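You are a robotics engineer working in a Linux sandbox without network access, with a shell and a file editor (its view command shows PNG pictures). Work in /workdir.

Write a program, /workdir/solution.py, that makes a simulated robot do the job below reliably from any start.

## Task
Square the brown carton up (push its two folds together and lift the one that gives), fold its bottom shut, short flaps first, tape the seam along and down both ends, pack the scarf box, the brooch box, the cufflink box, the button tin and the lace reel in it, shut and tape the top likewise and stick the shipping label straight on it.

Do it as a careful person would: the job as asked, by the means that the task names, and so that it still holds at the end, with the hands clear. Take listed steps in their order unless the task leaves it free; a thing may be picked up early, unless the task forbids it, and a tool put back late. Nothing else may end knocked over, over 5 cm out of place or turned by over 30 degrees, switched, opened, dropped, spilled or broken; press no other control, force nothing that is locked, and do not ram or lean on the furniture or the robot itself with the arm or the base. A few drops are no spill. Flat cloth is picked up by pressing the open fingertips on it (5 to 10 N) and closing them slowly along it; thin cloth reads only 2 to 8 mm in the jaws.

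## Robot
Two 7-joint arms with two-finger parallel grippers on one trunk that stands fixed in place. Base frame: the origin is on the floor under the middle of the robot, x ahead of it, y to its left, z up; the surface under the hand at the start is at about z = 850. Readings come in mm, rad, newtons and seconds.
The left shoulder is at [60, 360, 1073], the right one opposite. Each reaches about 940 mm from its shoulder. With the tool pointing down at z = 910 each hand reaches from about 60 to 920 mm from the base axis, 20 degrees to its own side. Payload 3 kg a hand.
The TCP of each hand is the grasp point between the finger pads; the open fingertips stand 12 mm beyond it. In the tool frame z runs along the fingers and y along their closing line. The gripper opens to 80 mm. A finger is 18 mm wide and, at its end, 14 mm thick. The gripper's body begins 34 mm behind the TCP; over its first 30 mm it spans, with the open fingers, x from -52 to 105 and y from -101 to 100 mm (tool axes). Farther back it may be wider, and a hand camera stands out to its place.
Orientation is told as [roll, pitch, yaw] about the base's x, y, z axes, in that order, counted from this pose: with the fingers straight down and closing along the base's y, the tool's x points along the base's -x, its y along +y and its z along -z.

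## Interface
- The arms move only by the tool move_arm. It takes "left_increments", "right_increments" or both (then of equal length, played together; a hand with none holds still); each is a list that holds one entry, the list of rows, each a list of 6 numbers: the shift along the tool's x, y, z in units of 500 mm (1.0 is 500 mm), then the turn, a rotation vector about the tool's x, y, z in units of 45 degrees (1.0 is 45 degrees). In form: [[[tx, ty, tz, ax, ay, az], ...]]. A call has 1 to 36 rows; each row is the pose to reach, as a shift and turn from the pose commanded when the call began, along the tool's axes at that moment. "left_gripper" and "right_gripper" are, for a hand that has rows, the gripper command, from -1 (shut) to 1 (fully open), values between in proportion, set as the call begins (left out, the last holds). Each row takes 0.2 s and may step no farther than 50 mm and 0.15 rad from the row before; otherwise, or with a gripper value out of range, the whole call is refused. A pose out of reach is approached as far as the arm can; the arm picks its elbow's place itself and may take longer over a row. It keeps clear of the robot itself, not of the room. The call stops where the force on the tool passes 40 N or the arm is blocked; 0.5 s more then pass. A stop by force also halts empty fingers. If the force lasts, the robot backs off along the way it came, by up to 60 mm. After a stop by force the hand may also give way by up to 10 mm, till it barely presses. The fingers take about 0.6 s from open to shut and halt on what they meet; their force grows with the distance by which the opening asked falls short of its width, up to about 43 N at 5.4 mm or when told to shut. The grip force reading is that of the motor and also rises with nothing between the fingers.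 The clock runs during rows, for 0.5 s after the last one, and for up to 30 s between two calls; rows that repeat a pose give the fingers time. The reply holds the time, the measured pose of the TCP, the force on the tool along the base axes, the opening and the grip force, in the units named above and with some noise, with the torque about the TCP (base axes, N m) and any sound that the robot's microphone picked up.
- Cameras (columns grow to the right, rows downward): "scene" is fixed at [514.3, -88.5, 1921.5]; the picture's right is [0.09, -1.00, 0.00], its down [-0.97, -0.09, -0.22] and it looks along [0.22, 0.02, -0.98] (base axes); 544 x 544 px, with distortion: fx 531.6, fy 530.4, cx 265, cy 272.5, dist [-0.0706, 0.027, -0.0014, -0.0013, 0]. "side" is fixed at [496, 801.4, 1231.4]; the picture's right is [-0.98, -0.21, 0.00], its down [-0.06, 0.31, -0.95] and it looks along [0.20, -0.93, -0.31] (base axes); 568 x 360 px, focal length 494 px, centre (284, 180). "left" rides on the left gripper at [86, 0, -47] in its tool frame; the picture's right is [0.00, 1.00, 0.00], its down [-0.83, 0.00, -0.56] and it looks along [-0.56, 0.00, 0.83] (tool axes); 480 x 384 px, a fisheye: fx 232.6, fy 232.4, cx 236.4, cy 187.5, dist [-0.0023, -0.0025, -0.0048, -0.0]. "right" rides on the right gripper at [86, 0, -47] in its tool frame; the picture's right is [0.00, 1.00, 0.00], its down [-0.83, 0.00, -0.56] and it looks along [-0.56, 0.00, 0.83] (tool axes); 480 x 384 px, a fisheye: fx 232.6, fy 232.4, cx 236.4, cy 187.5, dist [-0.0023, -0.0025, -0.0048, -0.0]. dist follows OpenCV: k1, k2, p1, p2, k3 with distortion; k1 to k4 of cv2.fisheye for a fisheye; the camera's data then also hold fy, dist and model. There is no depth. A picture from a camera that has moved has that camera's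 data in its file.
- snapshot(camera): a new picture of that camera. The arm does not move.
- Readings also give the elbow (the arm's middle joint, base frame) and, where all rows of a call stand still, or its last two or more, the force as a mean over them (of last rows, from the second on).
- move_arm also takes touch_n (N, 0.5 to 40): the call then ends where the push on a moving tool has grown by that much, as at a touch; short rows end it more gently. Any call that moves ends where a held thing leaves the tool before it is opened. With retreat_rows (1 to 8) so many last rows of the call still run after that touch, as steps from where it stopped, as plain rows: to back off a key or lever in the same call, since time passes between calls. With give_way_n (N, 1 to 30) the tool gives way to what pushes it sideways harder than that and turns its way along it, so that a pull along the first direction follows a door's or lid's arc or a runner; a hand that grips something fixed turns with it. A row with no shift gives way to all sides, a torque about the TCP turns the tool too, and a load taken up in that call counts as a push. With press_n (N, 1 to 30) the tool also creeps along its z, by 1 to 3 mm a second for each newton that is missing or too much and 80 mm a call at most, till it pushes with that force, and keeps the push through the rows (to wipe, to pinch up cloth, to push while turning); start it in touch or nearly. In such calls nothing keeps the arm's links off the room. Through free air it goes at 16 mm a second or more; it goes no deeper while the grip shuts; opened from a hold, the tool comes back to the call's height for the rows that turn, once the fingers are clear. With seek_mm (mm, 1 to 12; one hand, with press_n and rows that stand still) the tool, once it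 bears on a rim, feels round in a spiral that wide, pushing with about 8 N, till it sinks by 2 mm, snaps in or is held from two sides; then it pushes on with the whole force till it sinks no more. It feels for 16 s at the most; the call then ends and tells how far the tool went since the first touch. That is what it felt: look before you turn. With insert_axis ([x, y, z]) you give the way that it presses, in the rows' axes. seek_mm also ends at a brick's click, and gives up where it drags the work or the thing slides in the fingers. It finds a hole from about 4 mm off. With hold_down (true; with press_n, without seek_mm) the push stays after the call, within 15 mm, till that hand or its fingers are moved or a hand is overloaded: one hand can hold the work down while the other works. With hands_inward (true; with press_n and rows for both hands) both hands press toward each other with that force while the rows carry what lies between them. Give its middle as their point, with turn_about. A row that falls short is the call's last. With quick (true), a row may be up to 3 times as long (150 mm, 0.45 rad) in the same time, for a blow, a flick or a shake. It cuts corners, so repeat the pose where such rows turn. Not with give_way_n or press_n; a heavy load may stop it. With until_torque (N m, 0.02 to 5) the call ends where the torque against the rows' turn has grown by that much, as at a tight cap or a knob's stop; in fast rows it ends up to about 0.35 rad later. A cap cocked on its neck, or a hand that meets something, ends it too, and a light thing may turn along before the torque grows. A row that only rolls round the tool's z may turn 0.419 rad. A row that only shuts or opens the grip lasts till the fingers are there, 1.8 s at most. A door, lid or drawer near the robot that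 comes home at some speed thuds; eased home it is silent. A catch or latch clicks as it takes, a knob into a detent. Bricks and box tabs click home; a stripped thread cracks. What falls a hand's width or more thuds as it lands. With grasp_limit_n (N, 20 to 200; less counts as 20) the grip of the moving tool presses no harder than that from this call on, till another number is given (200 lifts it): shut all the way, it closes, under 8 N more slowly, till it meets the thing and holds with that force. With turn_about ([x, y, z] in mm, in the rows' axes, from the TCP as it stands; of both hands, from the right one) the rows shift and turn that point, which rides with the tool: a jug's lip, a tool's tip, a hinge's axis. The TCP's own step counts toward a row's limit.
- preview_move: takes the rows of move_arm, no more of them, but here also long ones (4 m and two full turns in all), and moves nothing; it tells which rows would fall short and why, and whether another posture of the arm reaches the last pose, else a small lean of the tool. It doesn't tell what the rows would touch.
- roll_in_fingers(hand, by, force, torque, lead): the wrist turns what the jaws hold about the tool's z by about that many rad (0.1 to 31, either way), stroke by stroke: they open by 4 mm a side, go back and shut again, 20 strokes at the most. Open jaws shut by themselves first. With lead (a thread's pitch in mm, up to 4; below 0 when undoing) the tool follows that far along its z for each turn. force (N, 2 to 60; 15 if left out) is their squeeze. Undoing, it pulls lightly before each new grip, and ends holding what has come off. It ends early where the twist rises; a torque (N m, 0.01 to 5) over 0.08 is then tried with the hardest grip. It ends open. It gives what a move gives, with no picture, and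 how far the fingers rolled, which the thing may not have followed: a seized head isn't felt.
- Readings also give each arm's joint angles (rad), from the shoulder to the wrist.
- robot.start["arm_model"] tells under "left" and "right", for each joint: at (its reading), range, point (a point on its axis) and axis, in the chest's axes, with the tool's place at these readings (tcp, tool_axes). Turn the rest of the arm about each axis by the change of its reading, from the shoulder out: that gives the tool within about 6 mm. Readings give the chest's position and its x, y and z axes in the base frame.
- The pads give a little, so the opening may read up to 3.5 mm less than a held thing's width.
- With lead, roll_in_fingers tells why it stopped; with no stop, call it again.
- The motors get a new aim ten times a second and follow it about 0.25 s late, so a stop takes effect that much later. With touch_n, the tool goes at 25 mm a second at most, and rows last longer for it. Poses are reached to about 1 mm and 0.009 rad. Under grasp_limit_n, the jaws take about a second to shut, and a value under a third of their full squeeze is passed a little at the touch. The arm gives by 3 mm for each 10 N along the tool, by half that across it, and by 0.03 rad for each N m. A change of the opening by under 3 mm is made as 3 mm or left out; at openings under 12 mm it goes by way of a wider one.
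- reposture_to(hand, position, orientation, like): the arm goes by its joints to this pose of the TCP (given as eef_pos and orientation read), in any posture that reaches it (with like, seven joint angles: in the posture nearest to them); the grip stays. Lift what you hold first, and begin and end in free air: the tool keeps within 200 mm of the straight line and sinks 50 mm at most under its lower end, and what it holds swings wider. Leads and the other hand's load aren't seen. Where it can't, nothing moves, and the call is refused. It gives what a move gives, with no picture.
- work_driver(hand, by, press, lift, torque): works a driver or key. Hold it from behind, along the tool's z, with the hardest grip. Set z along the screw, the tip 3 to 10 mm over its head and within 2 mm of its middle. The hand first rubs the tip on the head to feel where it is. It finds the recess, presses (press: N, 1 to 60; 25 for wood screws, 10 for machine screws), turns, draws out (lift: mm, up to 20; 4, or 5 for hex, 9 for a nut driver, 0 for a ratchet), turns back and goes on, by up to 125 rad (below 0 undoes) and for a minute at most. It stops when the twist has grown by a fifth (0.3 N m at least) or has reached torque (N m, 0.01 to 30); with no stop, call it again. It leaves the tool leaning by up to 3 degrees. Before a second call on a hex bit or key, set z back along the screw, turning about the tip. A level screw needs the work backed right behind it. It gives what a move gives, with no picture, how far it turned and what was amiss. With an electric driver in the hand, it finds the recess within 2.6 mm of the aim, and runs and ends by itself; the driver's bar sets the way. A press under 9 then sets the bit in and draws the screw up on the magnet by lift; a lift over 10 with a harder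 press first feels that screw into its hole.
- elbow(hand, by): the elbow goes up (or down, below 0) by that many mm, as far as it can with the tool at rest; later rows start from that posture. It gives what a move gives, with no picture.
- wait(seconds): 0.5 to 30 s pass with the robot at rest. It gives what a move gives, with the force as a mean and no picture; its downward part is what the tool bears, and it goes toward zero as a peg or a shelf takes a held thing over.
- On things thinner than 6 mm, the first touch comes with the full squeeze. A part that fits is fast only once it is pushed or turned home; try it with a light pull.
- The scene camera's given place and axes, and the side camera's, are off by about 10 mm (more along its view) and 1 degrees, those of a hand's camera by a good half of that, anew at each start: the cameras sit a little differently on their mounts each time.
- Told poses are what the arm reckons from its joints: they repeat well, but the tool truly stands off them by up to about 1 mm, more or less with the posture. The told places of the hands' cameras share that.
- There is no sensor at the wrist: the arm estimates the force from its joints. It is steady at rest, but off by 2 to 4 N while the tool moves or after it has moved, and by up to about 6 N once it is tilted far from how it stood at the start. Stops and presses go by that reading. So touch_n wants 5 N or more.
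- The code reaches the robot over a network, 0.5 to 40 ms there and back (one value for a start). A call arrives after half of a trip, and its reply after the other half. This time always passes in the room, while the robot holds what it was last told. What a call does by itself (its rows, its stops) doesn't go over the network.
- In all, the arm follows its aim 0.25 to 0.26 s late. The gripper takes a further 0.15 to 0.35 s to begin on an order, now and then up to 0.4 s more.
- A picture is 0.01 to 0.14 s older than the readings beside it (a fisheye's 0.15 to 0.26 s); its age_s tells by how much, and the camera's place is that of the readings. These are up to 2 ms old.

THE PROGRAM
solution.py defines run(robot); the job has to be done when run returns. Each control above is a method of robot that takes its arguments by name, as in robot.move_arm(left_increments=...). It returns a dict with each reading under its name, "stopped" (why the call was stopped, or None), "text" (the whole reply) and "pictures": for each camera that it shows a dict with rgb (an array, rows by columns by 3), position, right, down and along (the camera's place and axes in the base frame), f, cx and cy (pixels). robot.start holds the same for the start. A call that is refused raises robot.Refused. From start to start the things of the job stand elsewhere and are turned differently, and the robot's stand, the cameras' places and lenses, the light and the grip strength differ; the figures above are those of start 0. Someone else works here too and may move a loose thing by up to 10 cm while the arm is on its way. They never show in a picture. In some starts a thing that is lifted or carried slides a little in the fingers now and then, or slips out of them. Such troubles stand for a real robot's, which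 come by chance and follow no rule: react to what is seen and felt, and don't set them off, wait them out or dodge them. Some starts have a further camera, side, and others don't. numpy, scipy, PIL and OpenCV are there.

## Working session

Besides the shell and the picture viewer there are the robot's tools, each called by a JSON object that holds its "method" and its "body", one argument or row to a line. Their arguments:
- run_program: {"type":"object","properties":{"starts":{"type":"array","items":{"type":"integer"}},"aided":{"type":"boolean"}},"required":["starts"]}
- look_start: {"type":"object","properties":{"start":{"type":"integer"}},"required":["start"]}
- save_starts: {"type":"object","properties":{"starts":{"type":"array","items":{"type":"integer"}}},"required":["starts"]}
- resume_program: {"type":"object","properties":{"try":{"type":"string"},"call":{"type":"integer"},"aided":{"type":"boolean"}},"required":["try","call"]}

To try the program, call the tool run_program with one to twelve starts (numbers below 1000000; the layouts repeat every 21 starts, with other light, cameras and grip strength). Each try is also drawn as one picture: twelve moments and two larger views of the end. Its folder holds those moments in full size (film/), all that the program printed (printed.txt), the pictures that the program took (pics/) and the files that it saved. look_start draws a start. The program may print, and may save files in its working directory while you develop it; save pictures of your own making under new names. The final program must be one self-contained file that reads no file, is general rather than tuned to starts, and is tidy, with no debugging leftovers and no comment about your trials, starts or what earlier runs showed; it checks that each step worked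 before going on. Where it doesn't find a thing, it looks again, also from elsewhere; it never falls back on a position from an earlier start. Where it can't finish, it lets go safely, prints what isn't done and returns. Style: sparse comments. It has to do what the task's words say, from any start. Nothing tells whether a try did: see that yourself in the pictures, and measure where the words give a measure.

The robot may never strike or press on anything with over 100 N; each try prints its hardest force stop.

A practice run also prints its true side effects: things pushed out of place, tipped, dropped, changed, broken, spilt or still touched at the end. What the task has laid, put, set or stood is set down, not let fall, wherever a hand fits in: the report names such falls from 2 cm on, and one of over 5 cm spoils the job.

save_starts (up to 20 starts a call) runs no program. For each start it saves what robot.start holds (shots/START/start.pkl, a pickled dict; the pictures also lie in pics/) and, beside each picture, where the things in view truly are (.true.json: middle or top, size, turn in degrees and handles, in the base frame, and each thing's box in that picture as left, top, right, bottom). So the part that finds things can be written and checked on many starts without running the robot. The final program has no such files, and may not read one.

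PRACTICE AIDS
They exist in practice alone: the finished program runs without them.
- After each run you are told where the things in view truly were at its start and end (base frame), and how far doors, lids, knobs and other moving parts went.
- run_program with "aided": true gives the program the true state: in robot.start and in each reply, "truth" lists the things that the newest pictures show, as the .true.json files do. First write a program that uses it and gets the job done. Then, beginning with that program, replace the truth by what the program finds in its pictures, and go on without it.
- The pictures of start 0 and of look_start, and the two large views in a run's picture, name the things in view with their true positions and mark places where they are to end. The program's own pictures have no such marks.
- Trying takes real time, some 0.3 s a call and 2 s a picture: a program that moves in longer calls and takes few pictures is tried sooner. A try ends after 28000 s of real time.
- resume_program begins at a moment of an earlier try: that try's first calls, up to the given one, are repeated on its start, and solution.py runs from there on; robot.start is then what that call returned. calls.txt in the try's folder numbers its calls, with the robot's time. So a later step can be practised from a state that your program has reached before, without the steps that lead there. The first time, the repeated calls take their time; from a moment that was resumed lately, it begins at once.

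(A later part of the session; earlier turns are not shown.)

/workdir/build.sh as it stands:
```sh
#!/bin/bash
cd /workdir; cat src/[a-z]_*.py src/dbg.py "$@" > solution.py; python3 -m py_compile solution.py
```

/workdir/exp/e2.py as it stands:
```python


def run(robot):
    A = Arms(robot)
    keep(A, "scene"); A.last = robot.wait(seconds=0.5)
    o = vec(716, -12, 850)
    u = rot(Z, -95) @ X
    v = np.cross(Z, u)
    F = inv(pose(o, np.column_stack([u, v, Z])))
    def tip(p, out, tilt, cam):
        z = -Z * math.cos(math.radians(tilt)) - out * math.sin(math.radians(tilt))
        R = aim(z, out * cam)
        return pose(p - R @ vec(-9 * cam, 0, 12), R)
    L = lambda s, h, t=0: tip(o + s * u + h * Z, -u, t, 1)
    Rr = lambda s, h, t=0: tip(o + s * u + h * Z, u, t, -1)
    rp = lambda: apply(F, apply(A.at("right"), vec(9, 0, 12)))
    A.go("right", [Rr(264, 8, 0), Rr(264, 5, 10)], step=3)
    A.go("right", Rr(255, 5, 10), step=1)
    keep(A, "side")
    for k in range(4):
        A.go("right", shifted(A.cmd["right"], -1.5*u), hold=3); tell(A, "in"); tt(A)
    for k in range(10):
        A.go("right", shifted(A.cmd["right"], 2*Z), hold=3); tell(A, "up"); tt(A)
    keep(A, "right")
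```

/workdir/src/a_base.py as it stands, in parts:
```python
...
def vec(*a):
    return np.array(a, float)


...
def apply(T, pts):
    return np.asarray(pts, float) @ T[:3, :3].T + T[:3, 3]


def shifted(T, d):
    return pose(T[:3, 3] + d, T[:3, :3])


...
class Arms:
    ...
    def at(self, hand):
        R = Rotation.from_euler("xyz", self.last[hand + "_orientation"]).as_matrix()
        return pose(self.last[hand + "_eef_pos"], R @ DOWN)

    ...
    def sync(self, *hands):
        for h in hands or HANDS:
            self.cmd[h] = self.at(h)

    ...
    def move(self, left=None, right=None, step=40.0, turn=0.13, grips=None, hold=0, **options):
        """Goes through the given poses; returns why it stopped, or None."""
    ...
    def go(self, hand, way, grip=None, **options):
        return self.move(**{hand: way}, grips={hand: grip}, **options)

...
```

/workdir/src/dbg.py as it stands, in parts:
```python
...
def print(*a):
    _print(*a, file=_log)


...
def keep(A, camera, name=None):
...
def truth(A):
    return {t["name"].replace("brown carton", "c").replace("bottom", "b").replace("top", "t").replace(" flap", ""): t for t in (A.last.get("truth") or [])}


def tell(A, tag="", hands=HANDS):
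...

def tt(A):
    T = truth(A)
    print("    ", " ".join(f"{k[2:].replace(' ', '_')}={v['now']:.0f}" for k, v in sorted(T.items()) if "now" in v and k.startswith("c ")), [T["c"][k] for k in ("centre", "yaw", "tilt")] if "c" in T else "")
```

View /workdir/v/a.png

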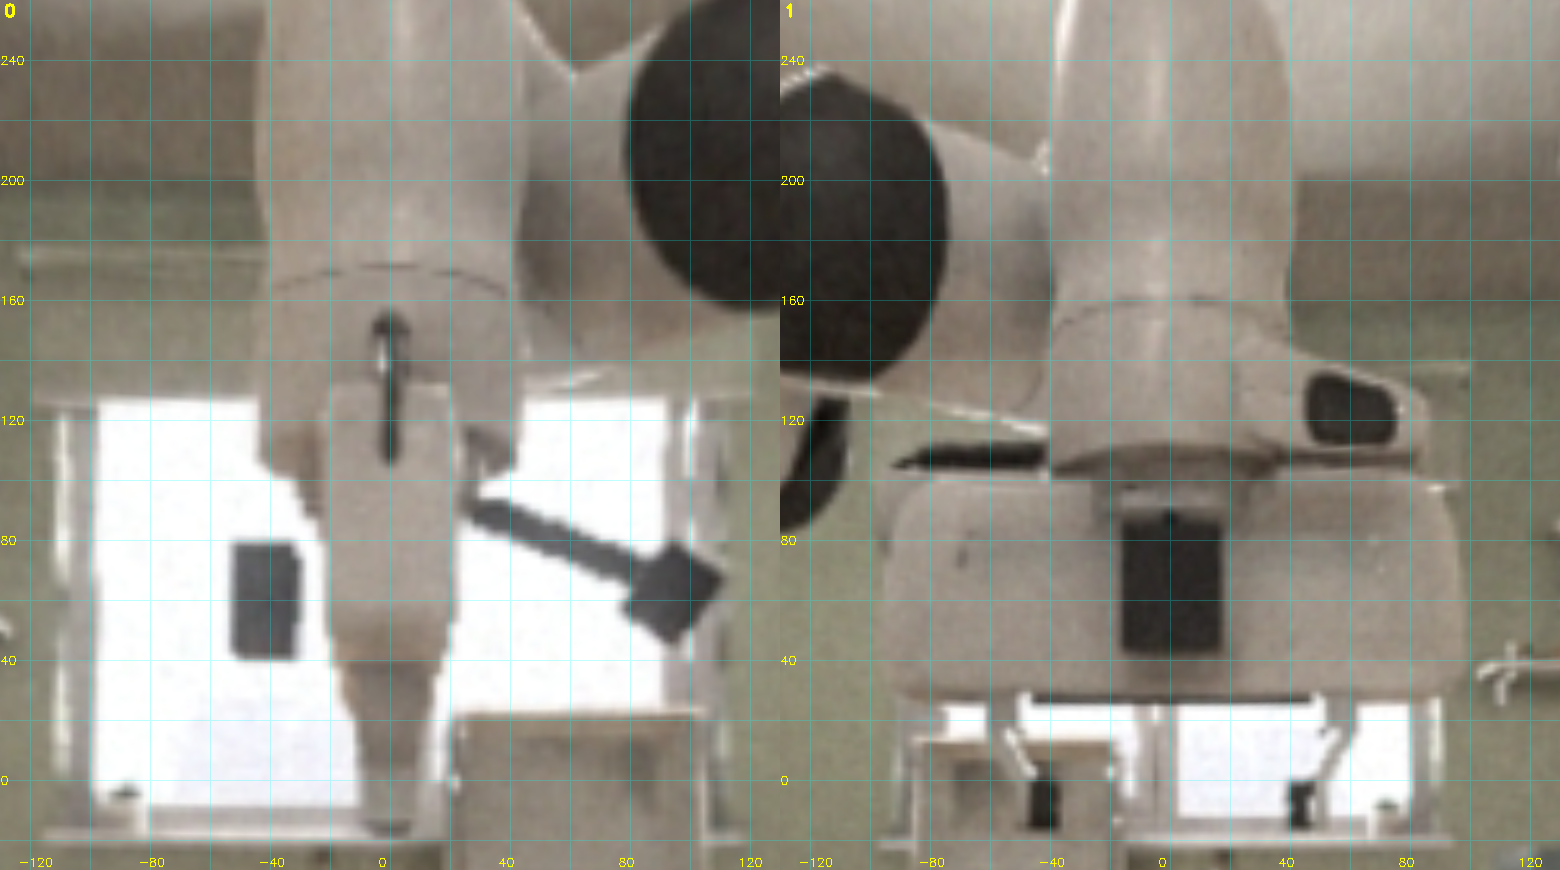

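{"method": "resume_program", "body": {
  "try": "006_start2",
  "call": 14,
  "aided": true
}}

```text
start 2: the program ran to its end; ended at 50 s after 20 calls; force stops 0; side effects: pc carton is still touched; pc carton right is still touched; pc carton left is still touched; picture: runs/007_start2/film.png
truly, at the start (base frame, mm): brown carton middle [715.0, -15.0, 852.0], turned -95.0 degrees; scarf box middle [686.0, 278.0, 872.0], turned 83.0 degrees; brown carton inside top [671.0, -11.0, 928.0], turned -95.0 degrees; brooch box middle [765.0, 220.0, 871.0], turned 83.0 degrees; cufflink box middle [776.0, 315.0, 873.0], turned 83.0 degrees; button tin middle [847.0, 210.0, 873.0], turned 83.0 degrees; lace reel middle [859.0, 305.0, 873.0], turned 83.0 degrees; shipping label middle [984.0, -318.0, 925.0], turned -89.0 degrees; brown carton back bottom flap middle [615.0, -157.0, 861.0], turned to 0.0 degrees (shut 90.0, open 0.0); brown carton right bottom flap middle [616.0, -192.0, 854.0], turned to -0.0 degrees (shut 90.0, open 0.0); brown carton back wall middle [703.0, -164.0, 861.0], turned to 178.0 degrees (shut 90.0, open 0.0); brown carton right wall middle [701.0, -199.0, 854.0], turned to 2.0 degrees (shut 90.0, open 0.0); brown carton front bottom flap middle [627.0, -8.0, 852.0], turned to 0.0 degrees (shut 90.0, open 0.0); brown carton left bottom flap middle [633.0, 27.0, 858.0], turned to 0.0 degrees (shut 90.0, open 0.0); brown carton back top flap middle [792.0, -171.0, 861.0], turned to 0.0 degrees (shut 90.0, open 0.0); brown carton left wall middle [718.0, 20.0, 858.0], turned to 2.0 degrees (shut 90.0, open 0.0)
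truly, at the end (base frame, mm): brown carton middle [717.0, -8.0, 858.0], turned -95.0 degrees; scarf box middle [686.0, 278.0, 872.0], turned 83.0 degrees; brown carton inside top [672.0, 1.0, 935.0], turned -95.0 degrees; brooch box middle [765.0, 220.0, 871.0], turned 83.0 degrees; cufflink box middle [776.0, 315.0, 873.0], turned 83.0 degrees; button tin middle [847.0, 210.0, 873.0], turned 83.0 degrees; lace reel middle [859.0, 305.0, 873.0], turned 83.0 degrees; shipping label middle [984.0, -318.0, 925.0], turned -89.0 degrees; brown carton left wall middle [719.0, 28.0, 863.0], turned to 2.0 degrees (shut 90.0, open 0.0); brown carton left top flap middle [804.0, 21.0, 863.0], turned to 0.0 degrees (shut 90.0, open 0.0); brown carton left bottom flap middle [635.0, 35.0, 863.0], turned to 0.0 degrees (shut 90.0, open 0.0); brown carton right bottom flap middle [616.0, -184.0, 872.0], turned to -0.0 degrees (shut 90.0, open 0.0); brown carton back wall middle [704.0, -156.0, 876.0], turned to 178.0 degrees (shut 90.0, open 0.0); brown carton front top flap middle [805.0, -15.0, 858.0], turned to 0.0 degrees (shut 90.0, open 0.0); brown carton front bottom flap middle [628.0, 0.0, 858.0], turned to -0.0 degrees (shut 90.0, open 0.0); brown carton back bottom flap middle [616.0, -149.0, 876.0], turned to 0.0 degrees (shut 90.0, open 0.0)
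truly, parts that move: brown carton back bottom flap turns from 90 (shut) to 0 (open) degrees: 0 at the start, 0 to 0 on the way, 0 at the end; brown carton right bottom flap turns from 90 (shut) to 0 (open) degrees: -0 at the start, -0 to -0 on the way, -0 at the end; brown carton back wall turns from 90 (shut) to 0 (open) degrees: 178 at the start, 178 to 178 on the way, 178 at the end; brown carton right wall turns from 90 (shut) to 0 (open) degrees: 2 at the start, 2 to 2 on the way, 2 at the end; brown carton front bottom flap turns from 90 (shut) to 0 (open) degrees: 0 at the start, 0 to 0 on the way, -0 at the end; brown carton left bottom flap turns from 90 (shut) to 0 (open) degrees: 0 at the start, 0 to 0 on the way, 0 at the end; brown carton back top flap turns from 90 (shut) to 0 (open) degrees: 0 at the start, 0 to 0 on the way, 0 at the end; brown carton left wall turns from 90 (shut) to 0 (open) degrees: 2 at the start, 2 to 2 on the way, 2 at the end
```

```bash
cd /workdir; R=$(ls -d runs/* | tail -1); echo $R; cut -c1-200 $R/log.txt | sed 's/back_b=.*left_wall/left_wall/' | head -40
```

```text
runs/007_start2
[in] t=33.3 | l [727 109 863] e2.8/0.00 F[1.3 4.9 0. ] w0.0 | r [ 693 -278  865] e3.0/0.00 F[-1.1 -5.4 -1.3] w0.0
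     left_wall=2 right_b=-0 [[716.0, -9.0, 852.0], -95.0, 0]
[in] t=34.6 | l [727 110 863] e3.5/0.00 F[1.3 5.6 0. ] w0.0 | r [ 693 -278  865] e4.0/0.00 F[-1.6 -7.3 -1.2] w0.0
     left_wall=2 right_b=-0 [[716.0, -9.0, 852.0], -95.0, 0]
[in] t=36.0 | l [727 110 864] e4.0/0.00 F[1.7 6.6 0.1] w0.0 | r [ 693 -277  865] e4.6/0.00 F[-1.8 -8.4 -0.9] w0.0
     left_wall=2 right_b=-0 [[716.0, -8.0, 852.0], -95.0, 0]
[in] t=37.3 | l [727 111 864] e5.0/0.01 F[1.5 8.1 0.5] w0.0 | r [ 693 -276  865] e5.1/0.01 F[-1.7 -9.9 -1.1] w0.0
     left_wall=2 right_b=-0 [[717.0, -7.0, 852.0], -95.0, 0]
[up] t=38.6 | l [727 111 864] e5.1/0.01 F[1.5 8.2 0.5] w0.0 | r [ 693 -276  867] e5.3/0.01 F[-2. -9. -2.] w0.0
     left_wall=2 right_b=-0 [[717.0, -7.0, 853.0], -95.0, 0]
[up] t=39.9 | l [727 111 864] e5.1/0.01 F[1.6 8.2 0.5] w0.0 | r [ 694 -276  869] e5.2/0.01 F[-2.2 -7.7 -2.1] w0.0
     left_wall=2 right_b=-0 [[717.0, -7.0, 853.0], -95.0, 1]
[up] t=41.2 | l [727 111 864] e5.1/0.01 F[1.5 8.1 0.5] w0.0 | r [ 694 -276  871] e5.3/0.01 F[-1.4 -8.5 -2.5] w0.0
     left_wall=2 right_b=-0 [[717.0, -7.0, 854.0], -95.0, 1]
[up] t=42.5 | l [727 111 864] e5.0/0.01 F[1.5 8.  0.5] w0.0 | r [ 694 -276  873] e5.1/0.01 F[-1.1 -8.9 -2.2] w0.0
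     left_wall=2 right_b=-0 [[717.0, -7.0, 855.0], -95.0, 1]
[up] t=43.8 | l [727 111 864] e5.0/0.01 F[1.5 8.  0.4] w0.0 | r [ 694 -276  876] e5.0/0.01 F[-2.  -7.3 -2.1] w0.0
     left_wall=2 right_b=-0 [[717.0, -7.0, 855.0], -95.0, 2]
[up] t=45.1 | l [727 111 864] e4.9/0.01 F[1.5 8.  0.5] w0.0 | r [ 694 -276  878] e5.4/0.01 F[-2.1 -8.4 -2.4] w0.0
     left_wall=2 right_b=-0 [[717.0, -7.0, 856.0], -95.0, 2]
[up] t=46.4 | l [727 111 864] e4.9/0.01 F[1.5 7.8 0.4] w0.0 | r [ 694 -276  880] e5.0/0.01 F[-1.2 -7.4 -2.5] w0.0
     left_wall=2 right_b=-0 [[717.0, -7.0, 856.0], -95.0, 2]
[up] t=47.7 | l [727 111 864] e4.6/0.01 F[1.5 7.5 0.4] w0.0 | r [ 694 -276  882] e5.4/0.00 F[-1.4 -6.9 -1.6] w0.0
     left_wall=2 right_b=-0 [[717.0, -8.0, 857.0], -95.0, 3]
[up] t=49.0 | l [727 111 864] e4.7/0.00 F[1.5 7.5 0.3] w0.0 | r [ 694 -276  884] e5.3/0.00 F[-1.1 -7.9 -2.1] w0.0
     left_wall=2 right_b=-0 [[717.0, -7.0, 858.0], -95.0, 3]
[up] t=50.4 | l [727 111 864] e4.5/0.00 F[1.4 7.2 0.4] w0.0 | r [ 693 -276  886] e5.3/0.00 F[-0.8 -7.3 -1.8] w0.0
     left_wall=2 right_b=-0 [[717.0, -8.0, 858.0], -95.0, 3]
```

```bash
cd /workdir; tail -3 runs/007_start2/calls.txt; python3 - <<'E'
s=open('exp/e2.py').read()
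s=s[:s.index('    A.go("right", [Rr(264')]+'''    A.cmd["right"] = shifted(A.cmd["right"], 0*u)
    for k in range(8):
        A.move(shifted(A.cmd["left"], 1.5*u), shifted(A.cmd["right"], -1.5*u), hold=3); tell(A, "in"); tt(A)
        if truth(A)["c left wall"]["now"] > 8: break
    p = rp(); print(p)
    A.sync("right")
    A.go("right", Rr(p[0]-5, p[2]+3, 35), step=5, turn=0.06); tell(A, "tilt"); keep(A, "side"); tt(A)
    for a in (20, 30, 45, 60, 70, 80, 90):
        r = 138
        A.move(L(-111 - max(0, (a-55)*23/35), 3), Rr(110 + r * math.cos(math.radians(a)), 2 + r * math.sin(math.radians(a)), 35), step=5, hold=2)
        keep(A, "side"); A.last = robot.wait(seconds=0.5)
        tell(A, a); tt(A)
    A.go("right", shifted(A.cmd["right"], 60 * u), step=5, hold=2)
    tell(A, "off"); keep(A, "side"); tt(A)
    A.last = robot.wait(seconds=3); tt(A)
'''
open('exp/e2.py','w').write(s)
s=open('src/dbg.py').read()
s=s[:s.index('def tt(')]+'''def tt(A):
    T = truth(A)
    W = [v["now"] if "back" not in k else 180 - v["now"] for k, v in T.items() if k.endswith("wall") and "now" in v]
    s = f"      wall={W[0]:.0f}" if W else "      "
    for e in "bt":
        s += f" {e}[" + " ".join(f"{n[0].upper()}{T[f'c {n} {e}']['now']:.0f}" if f"c {n} {e}" in T else "-" for n in ("left", "right", "front", "back")) + "]"
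    print(s, [T["c"][k] for k in ("centre", "yaw", "tilt")] if "c" in T else "")
'''
open('src/dbg.py','w').write(s)
E
./build.sh exp/e2.py
cat > last.sh <<'E'
#!/bin/bash
cd /workdir; R=$(ls -d runs/*/ | tail -1); echo $R; cut -c1-${1:-220} $R/log.txt; grep -A12 Traceback $R/printed.txt
E
chmod +x last.sh
```

```text
32 49.0 s move_arm
33 50.4 s move_arm
34 50.4 s snapshot
```

{"method": "resume_program", "body": {
  "try": "007_start2",
  "call": 34,
  "aided": true
}}

```text
start 2: the program ran to its end; ended at 93 s after 36 calls; force stops 4, the hardest at 48 N; side effects: none; picture: runs/008_start2/film.png
truly, at the start (base frame, mm): brown carton middle [715.0, -15.0, 852.0], turned -95.0 degrees; scarf box middle [686.0, 278.0, 872.0], turned 83.0 degrees; brown carton inside top [671.0, -11.0, 928.0], turned -95.0 degrees; brooch box middle [765.0, 220.0, 871.0], turned 83.0 degrees; cufflink box middle [776.0, 315.0, 873.0], turned 83.0 degrees; button tin middle [847.0, 210.0, 873.0], turned 83.0 degrees; lace reel middle [859.0, 305.0, 873.0], turned 83.0 degrees; shipping label middle [984.0, -318.0, 925.0], turned -89.0 degrees; brown carton back bottom flap middle [615.0, -157.0, 861.0], turned to 0.0 degrees (shut 90.0, open 0.0); brown carton right bottom flap middle [616.0, -192.0, 854.0], turned to -0.0 degrees (shut 90.0, open 0.0); brown carton back wall middle [703.0, -164.0, 861.0], turned to 178.0 degrees (shut 90.0, open 0.0); brown carton right wall middle [701.0, -199.0, 854.0], turned to 2.0 degrees (shut 90.0, open 0.0); brown carton front bottom flap middle [627.0, -8.0, 852.0], turned to 0.0 degrees (shut 90.0, open 0.0); brown carton left bottom flap middle [633.0, 27.0, 858.0], turned to 0.0 degrees (shut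 90.0, open 0.0); brown carton back top flap middle [792.0, -171.0, 861.0], turned to 0.0 degrees (shut 90.0, open 0.0); brown carton left wall middle [718.0, 20.0, 858.0], turned to 2.0 degrees (shut 90.0, open 0.0)
truly, at the end (base frame, mm): brown carton middle [727.0, 32.0, 852.0], turned -94.0 degrees; scarf box middle [686.0, 278.0, 872.0], turned 83.0 degrees; brown carton inside top [682.0, 35.0, 929.0], turned -94.0 degrees; brooch box middle [765.0, 220.0, 871.0], turned 83.0 degrees; cufflink box middle [776.0, 315.0, 873.0], turned 83.0 degrees; button tin middle [847.0, 210.0, 873.0], turned 83.0 degrees; lace reel middle [859.0, 305.0, 873.0], turned 83.0 degrees; shipping label middle [984.0, -318.0, 925.0], turned -89.0 degrees; brown carton left wall middle [729.0, 67.0, 858.0], turned to 2.0 degrees (shut 90.0, open 0.0); order board middle [770.0, 267.0, 854.0], turned 83.0 degrees; brown carton left bottom flap middle [645.0, 73.0, 858.0], turned to 0.3 degrees (shut 90.0, open 0.0); brown carton left top flap middle [814.0, 61.0, 858.0], turned to 0.3 degrees (shut 90.0, open 0.0); brown carton front bottom flap middle [638.0, 39.0, 852.0], turned to -0.0 degrees (shut 90.0, open 0.0); brown carton front top flap middle [816.0, 26.0, 852.0], turned to -0.0 degrees (shut 90.0, open 0.0); brown carton right wall middle [714.0, -153.0, 854.0], turned to 2.0 degrees (shut 90.0, open 0.0); work table second drawer middle [775.0, 45.0, 704.0], slid to 0.0 (shut 0.0, open 296.0)
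truly, parts that move: brown carton back bottom flap turns from 90 (shut) to 0 (open) degrees: 0 at the start, 0 to 0 on the way, 0 at the end; brown carton right bottom flap turns from 90 (shut) to 0 (open) degrees: -0 at the start, -0 to -0 on the way, -0 at the end; brown carton back wall turns from 90 (shut) to 0 (open) degrees: 178 at the start, 178 to 178 on the way, 178 at the end; brown carton right wall turns from 90 (shut) to 0 (open) degrees: 2 at the start, 2 to 2 on the way, 2 at the end; brown carton front bottom flap turns from 90 (shut) to 0 (open) degrees: 0 at the start, 0 to 0 on the way, -0 at the end; brown carton left bottom flap turns from 90 (shut) to 0 (open) degrees: 0 at the start, 0 to 0.3 on the way, 0.3 at the end; brown carton back top flap turns from 90 (shut) to 0 (open) degrees: 0 at the start, 0 to 0 on the way, 0 at the end; brown carton left wall turns from 90 (shut) to 0 (open) degrees: 2 at the start, 2 to 2.1 on the way, 2 at the end
```

```bash
cd /workdir; ./last.sh
```

```text
runs/008_start2/
[in] t=52.7 | l [727 111 864] e1.4/0.00 F[1.2 9.8 0.7] w0.0 | r [ 694 -276  887] e1.4/0.00 F[ -1.5 -10.7  -1.6] w0.0
      wall=2 b[L0 R-0 F-0 B0] t[L0 - F0 -] [[717.0, -8.0, 858.0], -95.0, 3]
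[in] t=54.0 | l [727 110 864] e2.8/0.00 F[ 0.8 11.8  1. ] w0.0 | r [ 694 -276  886] e2.9/0.00 F[ -2.  -12.3  -1.4] w0.0
      wall=2 b[L0 R-0 F-0 B0] t[L0 - F0 -] [[717.0, -8.0, 858.0], -95.0, 3]
[in] t=55.4 | l [727 110 864] e4.3/0.01 F[ 0.8 15.5  1.3] w0.0 | r [ 694 -276  886] e4.3/0.01 F[ -2.  -15.3  -1.3] w0.0
      wall=2 b[L0 R-0 F-0 B0] t[L0 - F0 -] [[717.0, -8.0, 858.0], -95.0, 3]
[in] t=56.7 | l [728 110 863] e5.8/0.01 F[ 1.2 17.6  1.3] w0.0 | r [ 695 -276  886] e5.9/0.01 F[ -3.1 -17.7  -0.3] w0.0
      wall=2 b[L0 R-0 F-0 B0] t[L0 - F0 -] [[718.0, -8.0, 858.0], -95.0, 3]
[in] t=58.0 | l [728 110 863] e7.2/0.01 F[ 0.9 20.9  1.6] w0.0 | r [ 695 -276  886] e7.4/0.01 F[ -3.2 -20.7   0.2] w0.0
      wall=2 b[L0 R-0 F-0 B0] t[L0 - F0 -] [[718.0, -8.0, 858.0], -95.0, 3]
[in] t=59.3 | l [728 110 864] e8.7/0.01 F[ 1.1 22.5  1.3] w0.0 | r [ 695 -276  886] e9.0/0.01 F[ -3.4 -23.   -0.1] w0.0
      wall=2 b[L0 R-0 F-0 B0] t[L0 - F0 -] [[718.0, -8.0, 858.0], -95.0, 3]
[in] t=60.6 | l [729 110 863] e10.2/0.01 F[ 0.9 26.3  2. ] w0.0 | r [ 695 -276  887] e10.1/0.01 F[ -3.7 -26.7   0. ] w0.0
      wall=2 b[L0 R-0 F-0 B0] t[L0 - F0 -] [[718.0, -8.0, 858.0], -95.0, 4]
[in] t=61.9 | l [729 110 864] e11.7/0.01 F[ 2.5 27.4  1.8] w0.0 | r [ 695 -276  886] e11.6/0.01 F[ -3.8 -28.4   0.1] w0.0
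      wall=2 b[L0 R-0 F-0 B0] t[L0 - F-0 -] [[719.0, -8.0, 858.0], -95.0, 3]
[253.9   1.9  26.1]
[tilt] t=64.0 | l [729 110 863] e12.0/0.01 F[ 2.  29.5  2.5] w0.0 | r [ 694 -276  884] e1.7/0.01 F[ -3.7 -26.9   0.5] w0.0
      wall=2 b[L0 R-0 F-0 B0] t[L0 - F-0 -] [[718.0, -7.0, 860.0], -95.0, 4]
[20] t=67.0 | l [728 114 863] e7.0/0.01 F[ 1.6 19.3  0.6] w0.0 | r [ 695 -262  906] e4.0/0.02 F[ -4.2 -19.8   0.6] w0.0
      wall=2 b[L0 R-0 - B0] t[L0 - F-0 B0] [[718.0, -3.0, 870.0], -95.0, 9]
[30] t=69.9 | l [728 117 863] e9.8/0.01 F[ 2.9 23.6 -0.8] w0.0 | r [ 696 -255  929] e3.3/0.02 F[ -5.2 -23.6   2.2] w0.0
      wall=2 b[L0 R-0 - B0] t[L0 - F-0 B0] [[718.0, 1.0, 876.0], -95.0, 13]
[45] t=73.5 | l [730 122 863] e14.8/0.02 F[ 2.8 31.6 -0.5] w0.0 | r [ 699 -241  961] e10.5/0.02 F[ -7.1 -36.4   8.7] w0.0
      wall=2 b[L0 R-0 - B0] t[L0 - F-0 B0] [[720.0, 8.0, 886.0], -95.0, 18]
[60] t=75.6 | l [730 123 863] e0.8/0.00 F[0.1 2.2 0.7] w0.0 | r [ 700 -239  966] e0.9/0.00 F[-3.1  0.4 -1.9] w0.0 // stops so far: 1, the hardest at 44 N
      wall=2 b[L0 R-0 - B0] t[L0 - F-0 B0] [[721.0, 9.0, 888.0], -94.0, 19]
[70] t=79.4 | l [732 135 863] e0.9/0.00 F[1.  1.7 1.4] w0.0 | r [ 704 -216  994] e1.4/0.01 F[-2.8  0.1 -0.9] w0.0 // stops so far: 2, the hardest at 46 N
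      wall=2 b[L0 R-0 - B0] t[L0 - - B0] [[724.0, 24.0, 896.0], -94.0, 24]
[80] t=82.8 | l [734 144 863] e1.2/0.00 F[-0.5  2.6  2.5] w0.0 | r [ 708 -203 1003] e1.2/0.01 F[-2.3 -1.1 -0.4] w0.0 // stops so far: 3, the hardest at 46 N
      wall=2 b[L0 R-0 - B0] t[L0 - - B0] [[726.0, 35.0, 899.0], -94.0, 25]
[90] t=86.1 | l [736 154 862] e0.4/0.00 F[1.1 0.2 0.1] w0.0 | r [ 711 -189 1011] e2.4/0.00 F[-2.3  1.9 -2.2] w0.0 // stops so far: 4, the hardest at 48 N
      wall=2 b[L0 R-0 - B0] t[L0 - - B0] [[728.0, 45.0, 901.0], -94.0, 27]
[off] t=89.4 | l [735 154 863] e0.4/0.00 F[ 1.1 -0.4  0.1] w0.0 | r [ 705 -249 1011] e2.6/0.00 F[-1.9  3.4 -1.8] w0.0 // stops so far: 4, the hardest at 48 N
      wall=2 b[L0 - F-0 -] t[L0 - F-0 -] [[727.0, 32.0, 852.0], -94.0, 0]
      wall=2 b[L0 - F-0 -] t[L0 - F-0 -] [[727.0, 32.0, 852.0], -94.0, 0]
```

```bash
cd /workdir; python3 - <<'E'
s=open('exp/e2.py').read()
s=s[:s.index('    A.cmd["right"] = shifted')]+'''    wall = lambda: max([v["now"] if "back" not in k else 180 - v["now"] for k, v in truth(A).items() if k.endswith("wall") and "now" in v])
    lp = lambda: apply(F, apply(A.at("left"), vec(-9, 0, 12)))
    for lt, lz, rt, rz in ((7, 3.5, 20, 8.7), (7, 2.5, 20, 10.5), (0, 1, 0, 1)):
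        print("CONFIG", lt, lz, rt, rz)
        A.move([L(-116, 8), L(-116, lz, lt)], [Rr(266, 12), Rr(266, rz, rt)], step=3, hold=2)
        A.move(L(-111, lz, lt), Rr(253, rz, rt), step=1.5, hold=2)
        print(lp(), rp())
        A.go("right", shifted(A.cmd["right"], 3*Z), step=1); tell(A, "up"); tt(A)
        for k in range(7):
            A.move(shifted(A.cmd["left"], 1.5*u), shifted(A.cmd["right"], -1.5*u), hold=3); tell(A, "in"); tt(A)
            if wall() > 5: break
        if wall() > 5: break
    else:
        return
    p = rp(); print(p)
    keep(A, "right")
    A.go("right", Rr(p[0]-3, p[2]+3, 35), step=5, turn=0.06); tell(A, "tilt"); keep(A, "side"); tt(A)
    for a in (20, 30, 45, 60, 70, 80, 90):
        r = 138
        A.move(L(-109 - max(0, (a-55)*43/35), 3), Rr(110 + r * math.cos(math.radians(a)), 2 + r * math.sin(math.radians(a)), 35), step=5, hold=2)
        keep(A, "side"); A.last = robot.wait(seconds=0.5)
        tell(A, a); tt(A)
    A.go("right", shifted(A.cmd["right"], 60 * u), step=5, hold=2)
    tell(A, "off"); keep(A, "side"); tt(A)
    A.last = robot.wait(seconds=3); tt(A)
'''
open('exp/e2.py','w').write(s)
E
./build.sh exp/e2.py
```

```text
(no output)
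```

{"method": "resume_program", "body": {
  "try": "006_start2",
  "call": 14,
  "aided": true
}}

```text
start 2: the program ran to its end; ended at 76 s after 32 calls; force stops 0; side effects: pc carton is still touched; pc carton back is still touched; pc carton left is still touched; picture: runs/009_start2/film.png
truly, at the start (base frame, mm): brown carton middle [715.0, -15.0, 852.0], turned -95.0 degrees; scarf box middle [686.0, 278.0, 872.0], turned 83.0 degrees; brown carton inside top [671.0, -11.0, 928.0], turned -95.0 degrees; brooch box middle [765.0, 220.0, 871.0], turned 83.0 degrees; cufflink box middle [776.0, 315.0, 873.0], turned 83.0 degrees; button tin middle [847.0, 210.0, 873.0], turned 83.0 degrees; lace reel middle [859.0, 305.0, 873.0], turned 83.0 degrees; shipping label middle [984.0, -318.0, 925.0], turned -89.0 degrees; brown carton back bottom flap middle [615.0, -157.0, 861.0], turned to 0.0 degrees (shut 90.0, open 0.0); brown carton right bottom flap middle [616.0, -192.0, 854.0], turned to -0.0 degrees (shut 90.0, open 0.0); brown carton back wall middle [703.0, -164.0, 861.0], turned to 178.0 degrees (shut 90.0, open 0.0); brown carton right wall middle [701.0, -199.0, 854.0], turned to 2.0 degrees (shut 90.0, open 0.0); brown carton front bottom flap middle [627.0, -8.0, 852.0], turned to 0.0 degrees (shut 90.0, open 0.0); brown carton left bottom flap middle [633.0, 27.0, 858.0], turned to 0.0 degrees (shut 90.0, open 0.0); brown carton back top flap middle [792.0, -171.0, 861.0], turned to 0.0 degrees (shut 90.0, open 0.0); brown carton left wall middle [718.0, 20.0, 858.0], turned to 2.0 degrees (shut 90.0, open 0.0)
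truly, at the end (base frame, mm): brown carton middle [717.0, -17.0, 856.0], turned -95.0 degrees; scarf box middle [686.0, 278.0, 872.0], turned 83.0 degrees; brown carton inside top [672.0, -16.0, 932.0], turned -95.0 degrees; brooch box middle [765.0, 220.0, 871.0], turned 83.0 degrees; cufflink box middle [776.0, 315.0, 873.0], turned 83.0 degrees; button tin middle [847.0, 210.0, 873.0], turned 83.0 degrees; lace reel middle [859.0, 305.0, 873.0], turned 83.0 degrees; shipping label middle [984.0, -318.0, 925.0], turned -89.0 degrees; brown carton left wall middle [720.0, 18.0, 863.0], turned to 2.0 degrees (shut 90.0, open 0.0); brown carton back wall middle [704.0, -167.0, 859.0], turned to 178.0 degrees (shut 90.0, open 0.0); brown carton right bottom flap middle [616.0, -194.0, 852.0], turned to 0.0 degrees (shut 90.0, open 0.0); brown carton left bottom flap middle [635.0, 25.0, 863.0], turned to 0.0 degrees (shut 90.0, open 0.0); brown carton left top flap middle [805.0, 10.0, 863.0], turned to 0.0 degrees (shut 90.0, open 0.0); brown carton back top flap middle [792.0, -174.0, 859.0], turned to 0.0 degrees (shut 90.0, open 0.0); brown carton back bottom flap middle [615.0, -159.0, 859.0], turned to 0.0 degrees (shut 90.0, open 0.0); brown carton front bottom flap middle [628.0, -9.0, 856.0], turned to -0.0 degrees (shut 90.0, open 0.0)
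truly, parts that move: brown carton back bottom flap turns from 90 (shut) to 0 (open) degrees: 0 at the start, 0 to 0 on the way, 0 at the end; brown carton right bottom flap turns from 90 (shut) to 0 (open) degrees: -0 at the start, -0 to -0 on the way, 0 at the end; brown carton back wall turns from 90 (shut) to 0 (open) degrees: 178 at the start, 176.4 to 178 on the way, 178 at the end; brown carton right wall turns from 90 (shut) to 0 (open) degrees: 2 at the start, 2 to 2 on the way, 2 at the end; brown carton front bottom flap turns from 90 (shut) to 0 (open) degrees: 0 at the start, 0 to 0 on the way, -0 at the end; brown carton left bottom flap turns from 90 (shut) to 0 (open) degrees: 0 at the start, 0 to 0 on the way, 0 at the end; brown carton back top flap turns from 90 (shut) to 0 (open) degrees: 0 at the start, 0 to 0 on the way, 0 at the end; brown carton left wall turns from 90 (shut) to 0 (open) degrees: 2 at the start, 2 to 3.6 on the way, 2 at the end
```

```bash
cd /workdir; ./last.sh
```

```text
runs/009_start2/
CONFIG 7 3.5 20 8.7
[-113.3    0.1    3.7] [255.5   0.4   9.2]
[up] t=34.4 | l [727 112 864] e2.6/0.01 F[-0.2  5.   1.5] w0.0 | r [ 693 -279  871] e2.6/0.00 F[-2.  -4.8 -2.5] w0.0
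      wall=2 b[L0 R-0 F0 -] t[L0 - F0 B0] [[716.0, -8.0, 853.0], -95.0, 1]
[in] t=35.7 | l [727 112 864] e4.1/0.01 F[0.4 7.1 0.9] w0.0 | r [ 693 -278  871] e3.6/0.01 F[-1.7 -7.3 -1. ] w0.0
      wall=2 b[L0 R-0 F0 -] t[L0 - F0 B0] [[716.0, -8.0, 853.0], -95.0, 1]
[in] t=37.0 | l [727 111 864] e5.5/0.01 F[0.5 9.8 1.2] w0.0 | r [ 694 -279  871] e5.3/0.01 F[-2.3 -8.9 -1.5] w0.0
      wall=2 b[L0 R-0 F0 -] t[L0 - F0 B0] [[716.0, -8.0, 853.0], -95.0, 1]
[in] t=38.3 | l [727 111 865] e6.6/0.01 F[ 0.5 11.4  1.5] w0.0 | r [ 693 -278  871] e6.5/0.01 F[ -1.9 -10.6  -1.3] w0.0
      wall=3 b[L0 R-0 F0 -] t[L0 - F0 B0] [[717.0, -8.0, 852.0], -95.0, 0]
[in] t=39.6 | l [728 110 865] e7.9/0.01 F[ 0.  14.7  2.8] w0.0 | r [ 694 -279  871] e8.3/0.01 F[ -3.1 -12.7  -1.1] w0.0
      wall=3 b[L0 R-0 F0 -] t[L0 - F0 B0] [[717.0, -8.0, 852.0], -95.0, 0]
[in] t=40.9 | l [728 110 865] e9.4/0.01 F[ 0.  16.6  3. ] w0.0 | r [ 694 -279  871] e9.9/0.01 F[ -3.2 -14.   -1. ] w0.0
      wall=4 b[L0 R-0 F0 -] t[L0 - F0 B0] [[717.0, -8.0, 852.0], -95.0, 0]
[in] t=42.2 | l [729 111 865] e11.0/0.02 F[ 0.3 18.6  3.1] w0.0 | r [ 694 -279  871] e11.2/0.01 F[ -3.8 -17.5  -0.3] w0.0
      wall=4 b[L0 R-0 F0 -] t[L0 - F0 B0] [[717.0, -8.0, 852.0], -95.0, 0]
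[in] t=43.5 | l [729 110 865] e12.4/0.02 F[ 0.  21.9  3.5] w0.0 | r [ 694 -279  871] e12.6/0.01 F[ -4.2 -19.7  -0.3] w0.0
      wall=4 b[L0 R-0 F0 -] t[L0 - F0 B0] [[717.0, -8.0, 852.0], -95.0, 0]
CONFIG 7 2.5 20 10.5
[-113.2    0.2    2.2] [256.2   0.8  11.4]
[up] t=50.4 | l [726 108 863] e0.9/0.00 F[ 1.4 -0.3 -0.3] w0.0 | r [ 693 -277  872] e0.6/0.00 F[-1.5  0.4 -1.2] w0.0
      wall=2 b[L0 R-0 - B0] t[L0 - F0 B0] [[716.0, -11.0, 853.0], -95.0, 0]
[in] t=51.7 | l [727 107 863] e0.3/0.00 F[1.9 0.4 0.1] w0.0 | r [ 693 -275  872] e0.9/0.00 F[-1.2 -0.1 -0.7] w0.0
      wall=2 b[L0 R-0 - B0] t[L0 - F0 B0] [[715.0, -12.0, 853.0], -95.0, 1]
[in] t=53.0 | l [726 105 863] e0.9/0.00 F[ 2.   0.1 -0.3] w0.0 | r [ 694 -274  873] e1.4/0.00 F[-1.5 -0.1 -1.3] w0.0
      wall=2 b[L0 R-0 - B0] t[L0 - F0 B0] [[715.0, -14.0, 854.0], -95.0, 1]
[in] t=54.3 | l [726 104 863] e0.4/0.00 F[2.6 1.9 0.2] w0.0 | r [ 693 -273  872] e1.1/0.00 F[-1.8 -1.1  0.3] w0.0
      wall=2 b[L0 R-0 - B0] t[L0 - F0 B0] [[715.0, -15.0, 854.0], -95.0, 1]
[in] t=55.6 | l [726 103 863] e0.6/0.00 F[1.6 3.6 0.9] w0.0 | r [ 693 -271  873] e1.8/0.00 F[-2.9 -1.9  1.1] w0.0
      wall=2 b[L0 R-0 - B0] t[L0 - F0 B0] [[715.0, -16.0, 854.0], -95.0, 1]
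[in] t=57.0 | l [726 101 864] e0.4/0.00 F[1.4 1.1 0.4] w0.0 | r [ 694 -269  872] e0.8/0.00 F[-2.3  1.   0.2] w0.0
      wall=2 b[L0 R-0 - B0] t[L0 - F0 B0] [[715.0, -18.0, 855.0], -95.0, 2]
[in] t=58.3 | l [726  99 864] e0.7/0.00 F[2.  0.  0.1] w0.0 | r [ 694 -268  872] e1.0/0.00 F[-1.4  0.7 -1. ] w0.0
      wall=2 b[L0 R-0 - B0] t[L0 - F0 B0] [[715.0, -20.0, 855.0], -95.0, 2]
[in] t=59.6 | l [725  98 864] e0.7/0.00 F[2.  0.7 0. ] w0.0 | r [ 694 -267  872] e1.2/0.00 F[-1.8  0.1 -0.7] w0.0
      wall=2 b[L0 R-0 - B0] t[L0 - F0 B0] [[714.0, -21.0, 855.0], -95.0, 2]
CONFIG 0 1 0 1
[-110.9   -0.6    0.6] [255.8   2.    7.6]
[up] t=66.5 | l [726 108 862] e0.7/0.00 F[1.3 1.7 1.6] w0.0 | r [ 695 -276  870] e4.7/0.00 F[ 0.4 -4.9  6.1] w0.0
      wall=2 b[L0 R0 F-0 B0] t[L0 - - B0] [[717.0, -11.0, 856.0], -95.0, 2]
[in] t=67.8 | l [726 108 862] e1.8/0.00 F[1.6 4.3 1.7] w0.0 | r [ 695 -275  870] e5.1/0.00 F[-0.1 -5.9  6. ] w0.0
      wall=2 b[L0 R0 F-0 B0] t[L0 - - B0] [[717.0, -11.0, 856.0], -95.0, 2]
[in] t=69.1 | l [727 108 863] e3.2/0.00 F[1.5 6.9 1.3] w0.0 | r [ 694 -273  870] e5.0/0.00 F[-1.3 -6.   6.3] w0.0
      wall=2 b[L0 R0 F-0 B0] t[L0 - - B0] [[717.0, -11.0, 856.0], -95.0, 2]
[in] t=70.4 | l [727 108 863] e4.6/0.00 F[1.3 8.5 1.6] w0.0 | r [ 694 -272  870] e5.0/0.00 F[-1.4 -6.3  6.1] w0.0
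      wall=2 b[L0 R0 F-0 B0] t[L0 - - B0] [[717.0, -11.0, 856.0], -95.0, 2]
[in] t=71.7 | l [727 106 863] e5.0/0.00 F[1.1 9.  1.5] w0.0 | r [ 695 -270  870] e5.1/0.00 F[-2.  -6.3  6.4] w0.0
      wall=2 b[L0 R0 F-0 B0] t[L0 - - B0] [[717.0, -12.0, 856.0], -95.0, 2]
[in] t=73.0 | l [726 104 863] e4.1/0.00 F[1.8 9.  1.5] w0.0 | r [ 695 -269  870] e5.2/0.00 F[-1.3 -6.2  7.3] w0.0
      wall=2 b[L0 R0 F-0 B0] t[L0 - - B0] [[717.0, -14.0, 856.0], -95.0, 2]
[in] t=74.4 | l [726 103 863] e4.3/0.00 F[1.2 9.4 2. ] w0.0 | r [ 694 -268  870] e5.2/0.00 F[-3.7 -6.1  9.5] w0.0
      wall=2 b[L0 R0 F-0 B0] t[L0 - - B0] [[717.0, -15.0, 856.0], -95.0, 2]
[in] t=75.7 | l [726 102 863] e4.5/0.01 F[1.2 9.4 1.4] w0.0 | r [ 695 -266  870] e5.8/0.00 F[-2.4 -5.5  6.5] w0.0
      wall=2 b[L0 R0 F-0 B0] t[L0 - - B0] [[717.0, -17.0, 856.0], -95.0, 2]
```

```bash
cd /workdir; python3 - <<'E'
s=open('exp/e2.py').read()
s=s[:s.index('    for lt, lz, rt, rz in')]+'''    lt, lz, rt, rz = 7, 3.3, 20, 8.2
    A.move([L(-116, 8), L(-116, lz, lt)], [Rr(266, 12), Rr(266, rz, rt)], step=3, hold=2)
    A.move(L(-106, lz, lt), Rr(248, rz, rt), step=1.5, hold=2)
    tell(A, "in"); print(lp(), rp())
    arc = lambda a, r, off=0: vec(110, 3.5) + r * vec(math.cos(math.radians(a)), math.sin(math.radians(a))) + off * vec(math.sin(math.radians(a)), -math.cos(math.radians(a)))
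    p0 = arc(2, 150)
    for a in (5, 10, 15, 20):
        p = arc(a, 150) - p0
        A.go("right", Rr(248 + p[0] + a * 0.3, rz + p[1], rt), step=2, hold=2); tell(A, a); tt(A)
    print(lp(), rp())
    for a in (25, 35, 45, 60, 70, 80, 90, 95, 100):
        A.move(L(-113 - max(0, (a-55)*43/35), 4), Rr(*arc(a, 138, 4), 40), step=5, turn=0.06, hold=2)
        if a in (45, 90): keep(A, "side"); A.last = robot.wait(seconds=0.5)
        tell(A, a); tt(A)
    keep(A, "left"); keep(A, "right"); keep(A, "scene")
    for a in (90, 80, 70, 50):
        A.go("right", Rr(*arc(a, 138, 4) - vec(45, 0), 40), step=5, hold=2)
        tell(A, "off"); tt(A)
    A.last = robot.wait(seconds=3); tt(A)
'''
open('exp/e2.py','w').write(s)
E
./build.sh exp/e2.py
```

```text
(no output)
```

{"method": "resume_program", "body": {
  "try": "006_start2",
  "call": 14,
  "aided": true
}}

```text
start 2: the program ran to its end; ended at 74 s after 29 calls; force stops 0; side effects: pc carton right is still touched; picture: runs/010_start2/film.png
truly, at the start (base frame, mm): brown carton middle [715.0, -15.0, 852.0], turned -95.0 degrees; scarf box middle [686.0, 278.0, 872.0], turned 83.0 degrees; brown carton inside top [671.0, -11.0, 928.0], turned -95.0 degrees; brooch box middle [765.0, 220.0, 871.0], turned 83.0 degrees; cufflink box middle [776.0, 315.0, 873.0], turned 83.0 degrees; button tin middle [847.0, 210.0, 873.0], turned 83.0 degrees; lace reel middle [859.0, 305.0, 873.0], turned 83.0 degrees; shipping label middle [984.0, -318.0, 925.0], turned -89.0 degrees; brown carton back bottom flap middle [615.0, -157.0, 861.0], turned to 0.0 degrees (shut 90.0, open 0.0); brown carton right bottom flap middle [616.0, -192.0, 854.0], turned to -0.0 degrees (shut 90.0, open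 0.0); brown carton back wall middle [703.0, -164.0, 861.0], turned to 178.0 degrees (shut 90.0, open 0.0); brown carton right wall middle [701.0, -199.0, 854.0], turned to 2.0 degrees (shut 90.0, open 0.0); brown carton front bottom flap middle [627.0, -8.0, 852.0], turned to 0.0 degrees (shut 90.0, open 0.0); brown carton left bottom flap middle [633.0, 27.0, 858.0], turned to 0.0 degrees (shut 90.0, open 0.0); brown carton back top flap middle [792.0, -171.0, 861.0], turned to 0.0 degrees (shut 90.0, open 0.0); brown carton left wall middle [718.0, 20.0, 858.0], turned to 2.0 degrees (shut 90.0, open 0.0)
truly, at the end (base frame, mm): brown carton middle [720.0, 27.0, 852.0], turned -95.0 degrees; scarf box middle [688.0, 283.0, 872.0], turned 82.0 degrees; brown carton inside top [675.0, 31.0, 928.0], turned -95.0 degrees; brooch box middle [766.0, 225.0, 871.0], turned 82.0 degrees; cufflink box middle [778.0, 319.0, 873.0], turned 82.0 degrees; button tin middle [848.0, 214.0, 873.0], turned 82.0 degrees; lace reel middle [860.0, 309.0, 873.0], turned 82.0 degrees; shipping label middle [984.0, -318.0, 925.0], turned -89.0 degrees; brown carton right wall middle [706.0, -130.0, 911.0], turned to 51.7 degrees (shut 90.0, open 0.0); brown carton left wall middle [726.0, 92.0, 914.0], turned to 51.7 degrees (shut 90.0, open 0.0); brown carton right top flap middle [791.0, -138.0, 911.0], turned to -0.0 degrees (shut 90.0, open 0.0); brown carton right bottom flap middle [621.0, -123.0, 911.0], turned to -0.0 degrees (shut 90.0, open 0.0); order board middle [772.0, 272.0, 854.0], turned 82.0 degrees; brown carton back wall middle [712.0, -65.0, 973.0], turned to 128.3 degrees (shut 90.0, open 0.0); brown carton left bottom flap middle [641.0, 99.0, 914.0], turned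 to 0.0 degrees (shut 90.0, open 0.0); brown carton left top flap middle [810.0, 85.0, 914.0], turned to 0.0 degrees (shut 90.0, open 0.0)
truly, parts that move: brown carton back bottom flap turns from 90 (shut) to 0 (open) degrees: 0 at the start, 0 to 0 on the way, 0 at the end; brown carton right bottom flap turns from 90 (shut) to 0 (open) degrees: -0 at the start, -0 to -0 on the way, -0 at the end; brown carton back wall turns from 90 (shut) to 0 (open) degrees: 178 at the start, 79.9 to 178 on the way, 128.3 at the end; brown carton right wall turns from 90 (shut) to 0 (open) degrees: 2 at the start, 2 to 100.1 on the way, 51.7 at the end; brown carton front bottom flap turns from 90 (shut) to 0 (open) degrees: 0 at the start, 0 to 0 on the way, 0 at the end; brown carton left bottom flap turns from 90 (shut) to 0 (open) degrees: 0 at the start, 0 to 0 on the way, 0 at the end; brown carton back top flap turns from 90 (shut) to 0 (open) degrees: 0 at the start, 0 to 0 on the way, 0 at the end; brown carton left wall turns from 90 (shut) to 0 (open) degrees: 2 at the start, 2 to 100.1 on the way, 51.7 at the end
```

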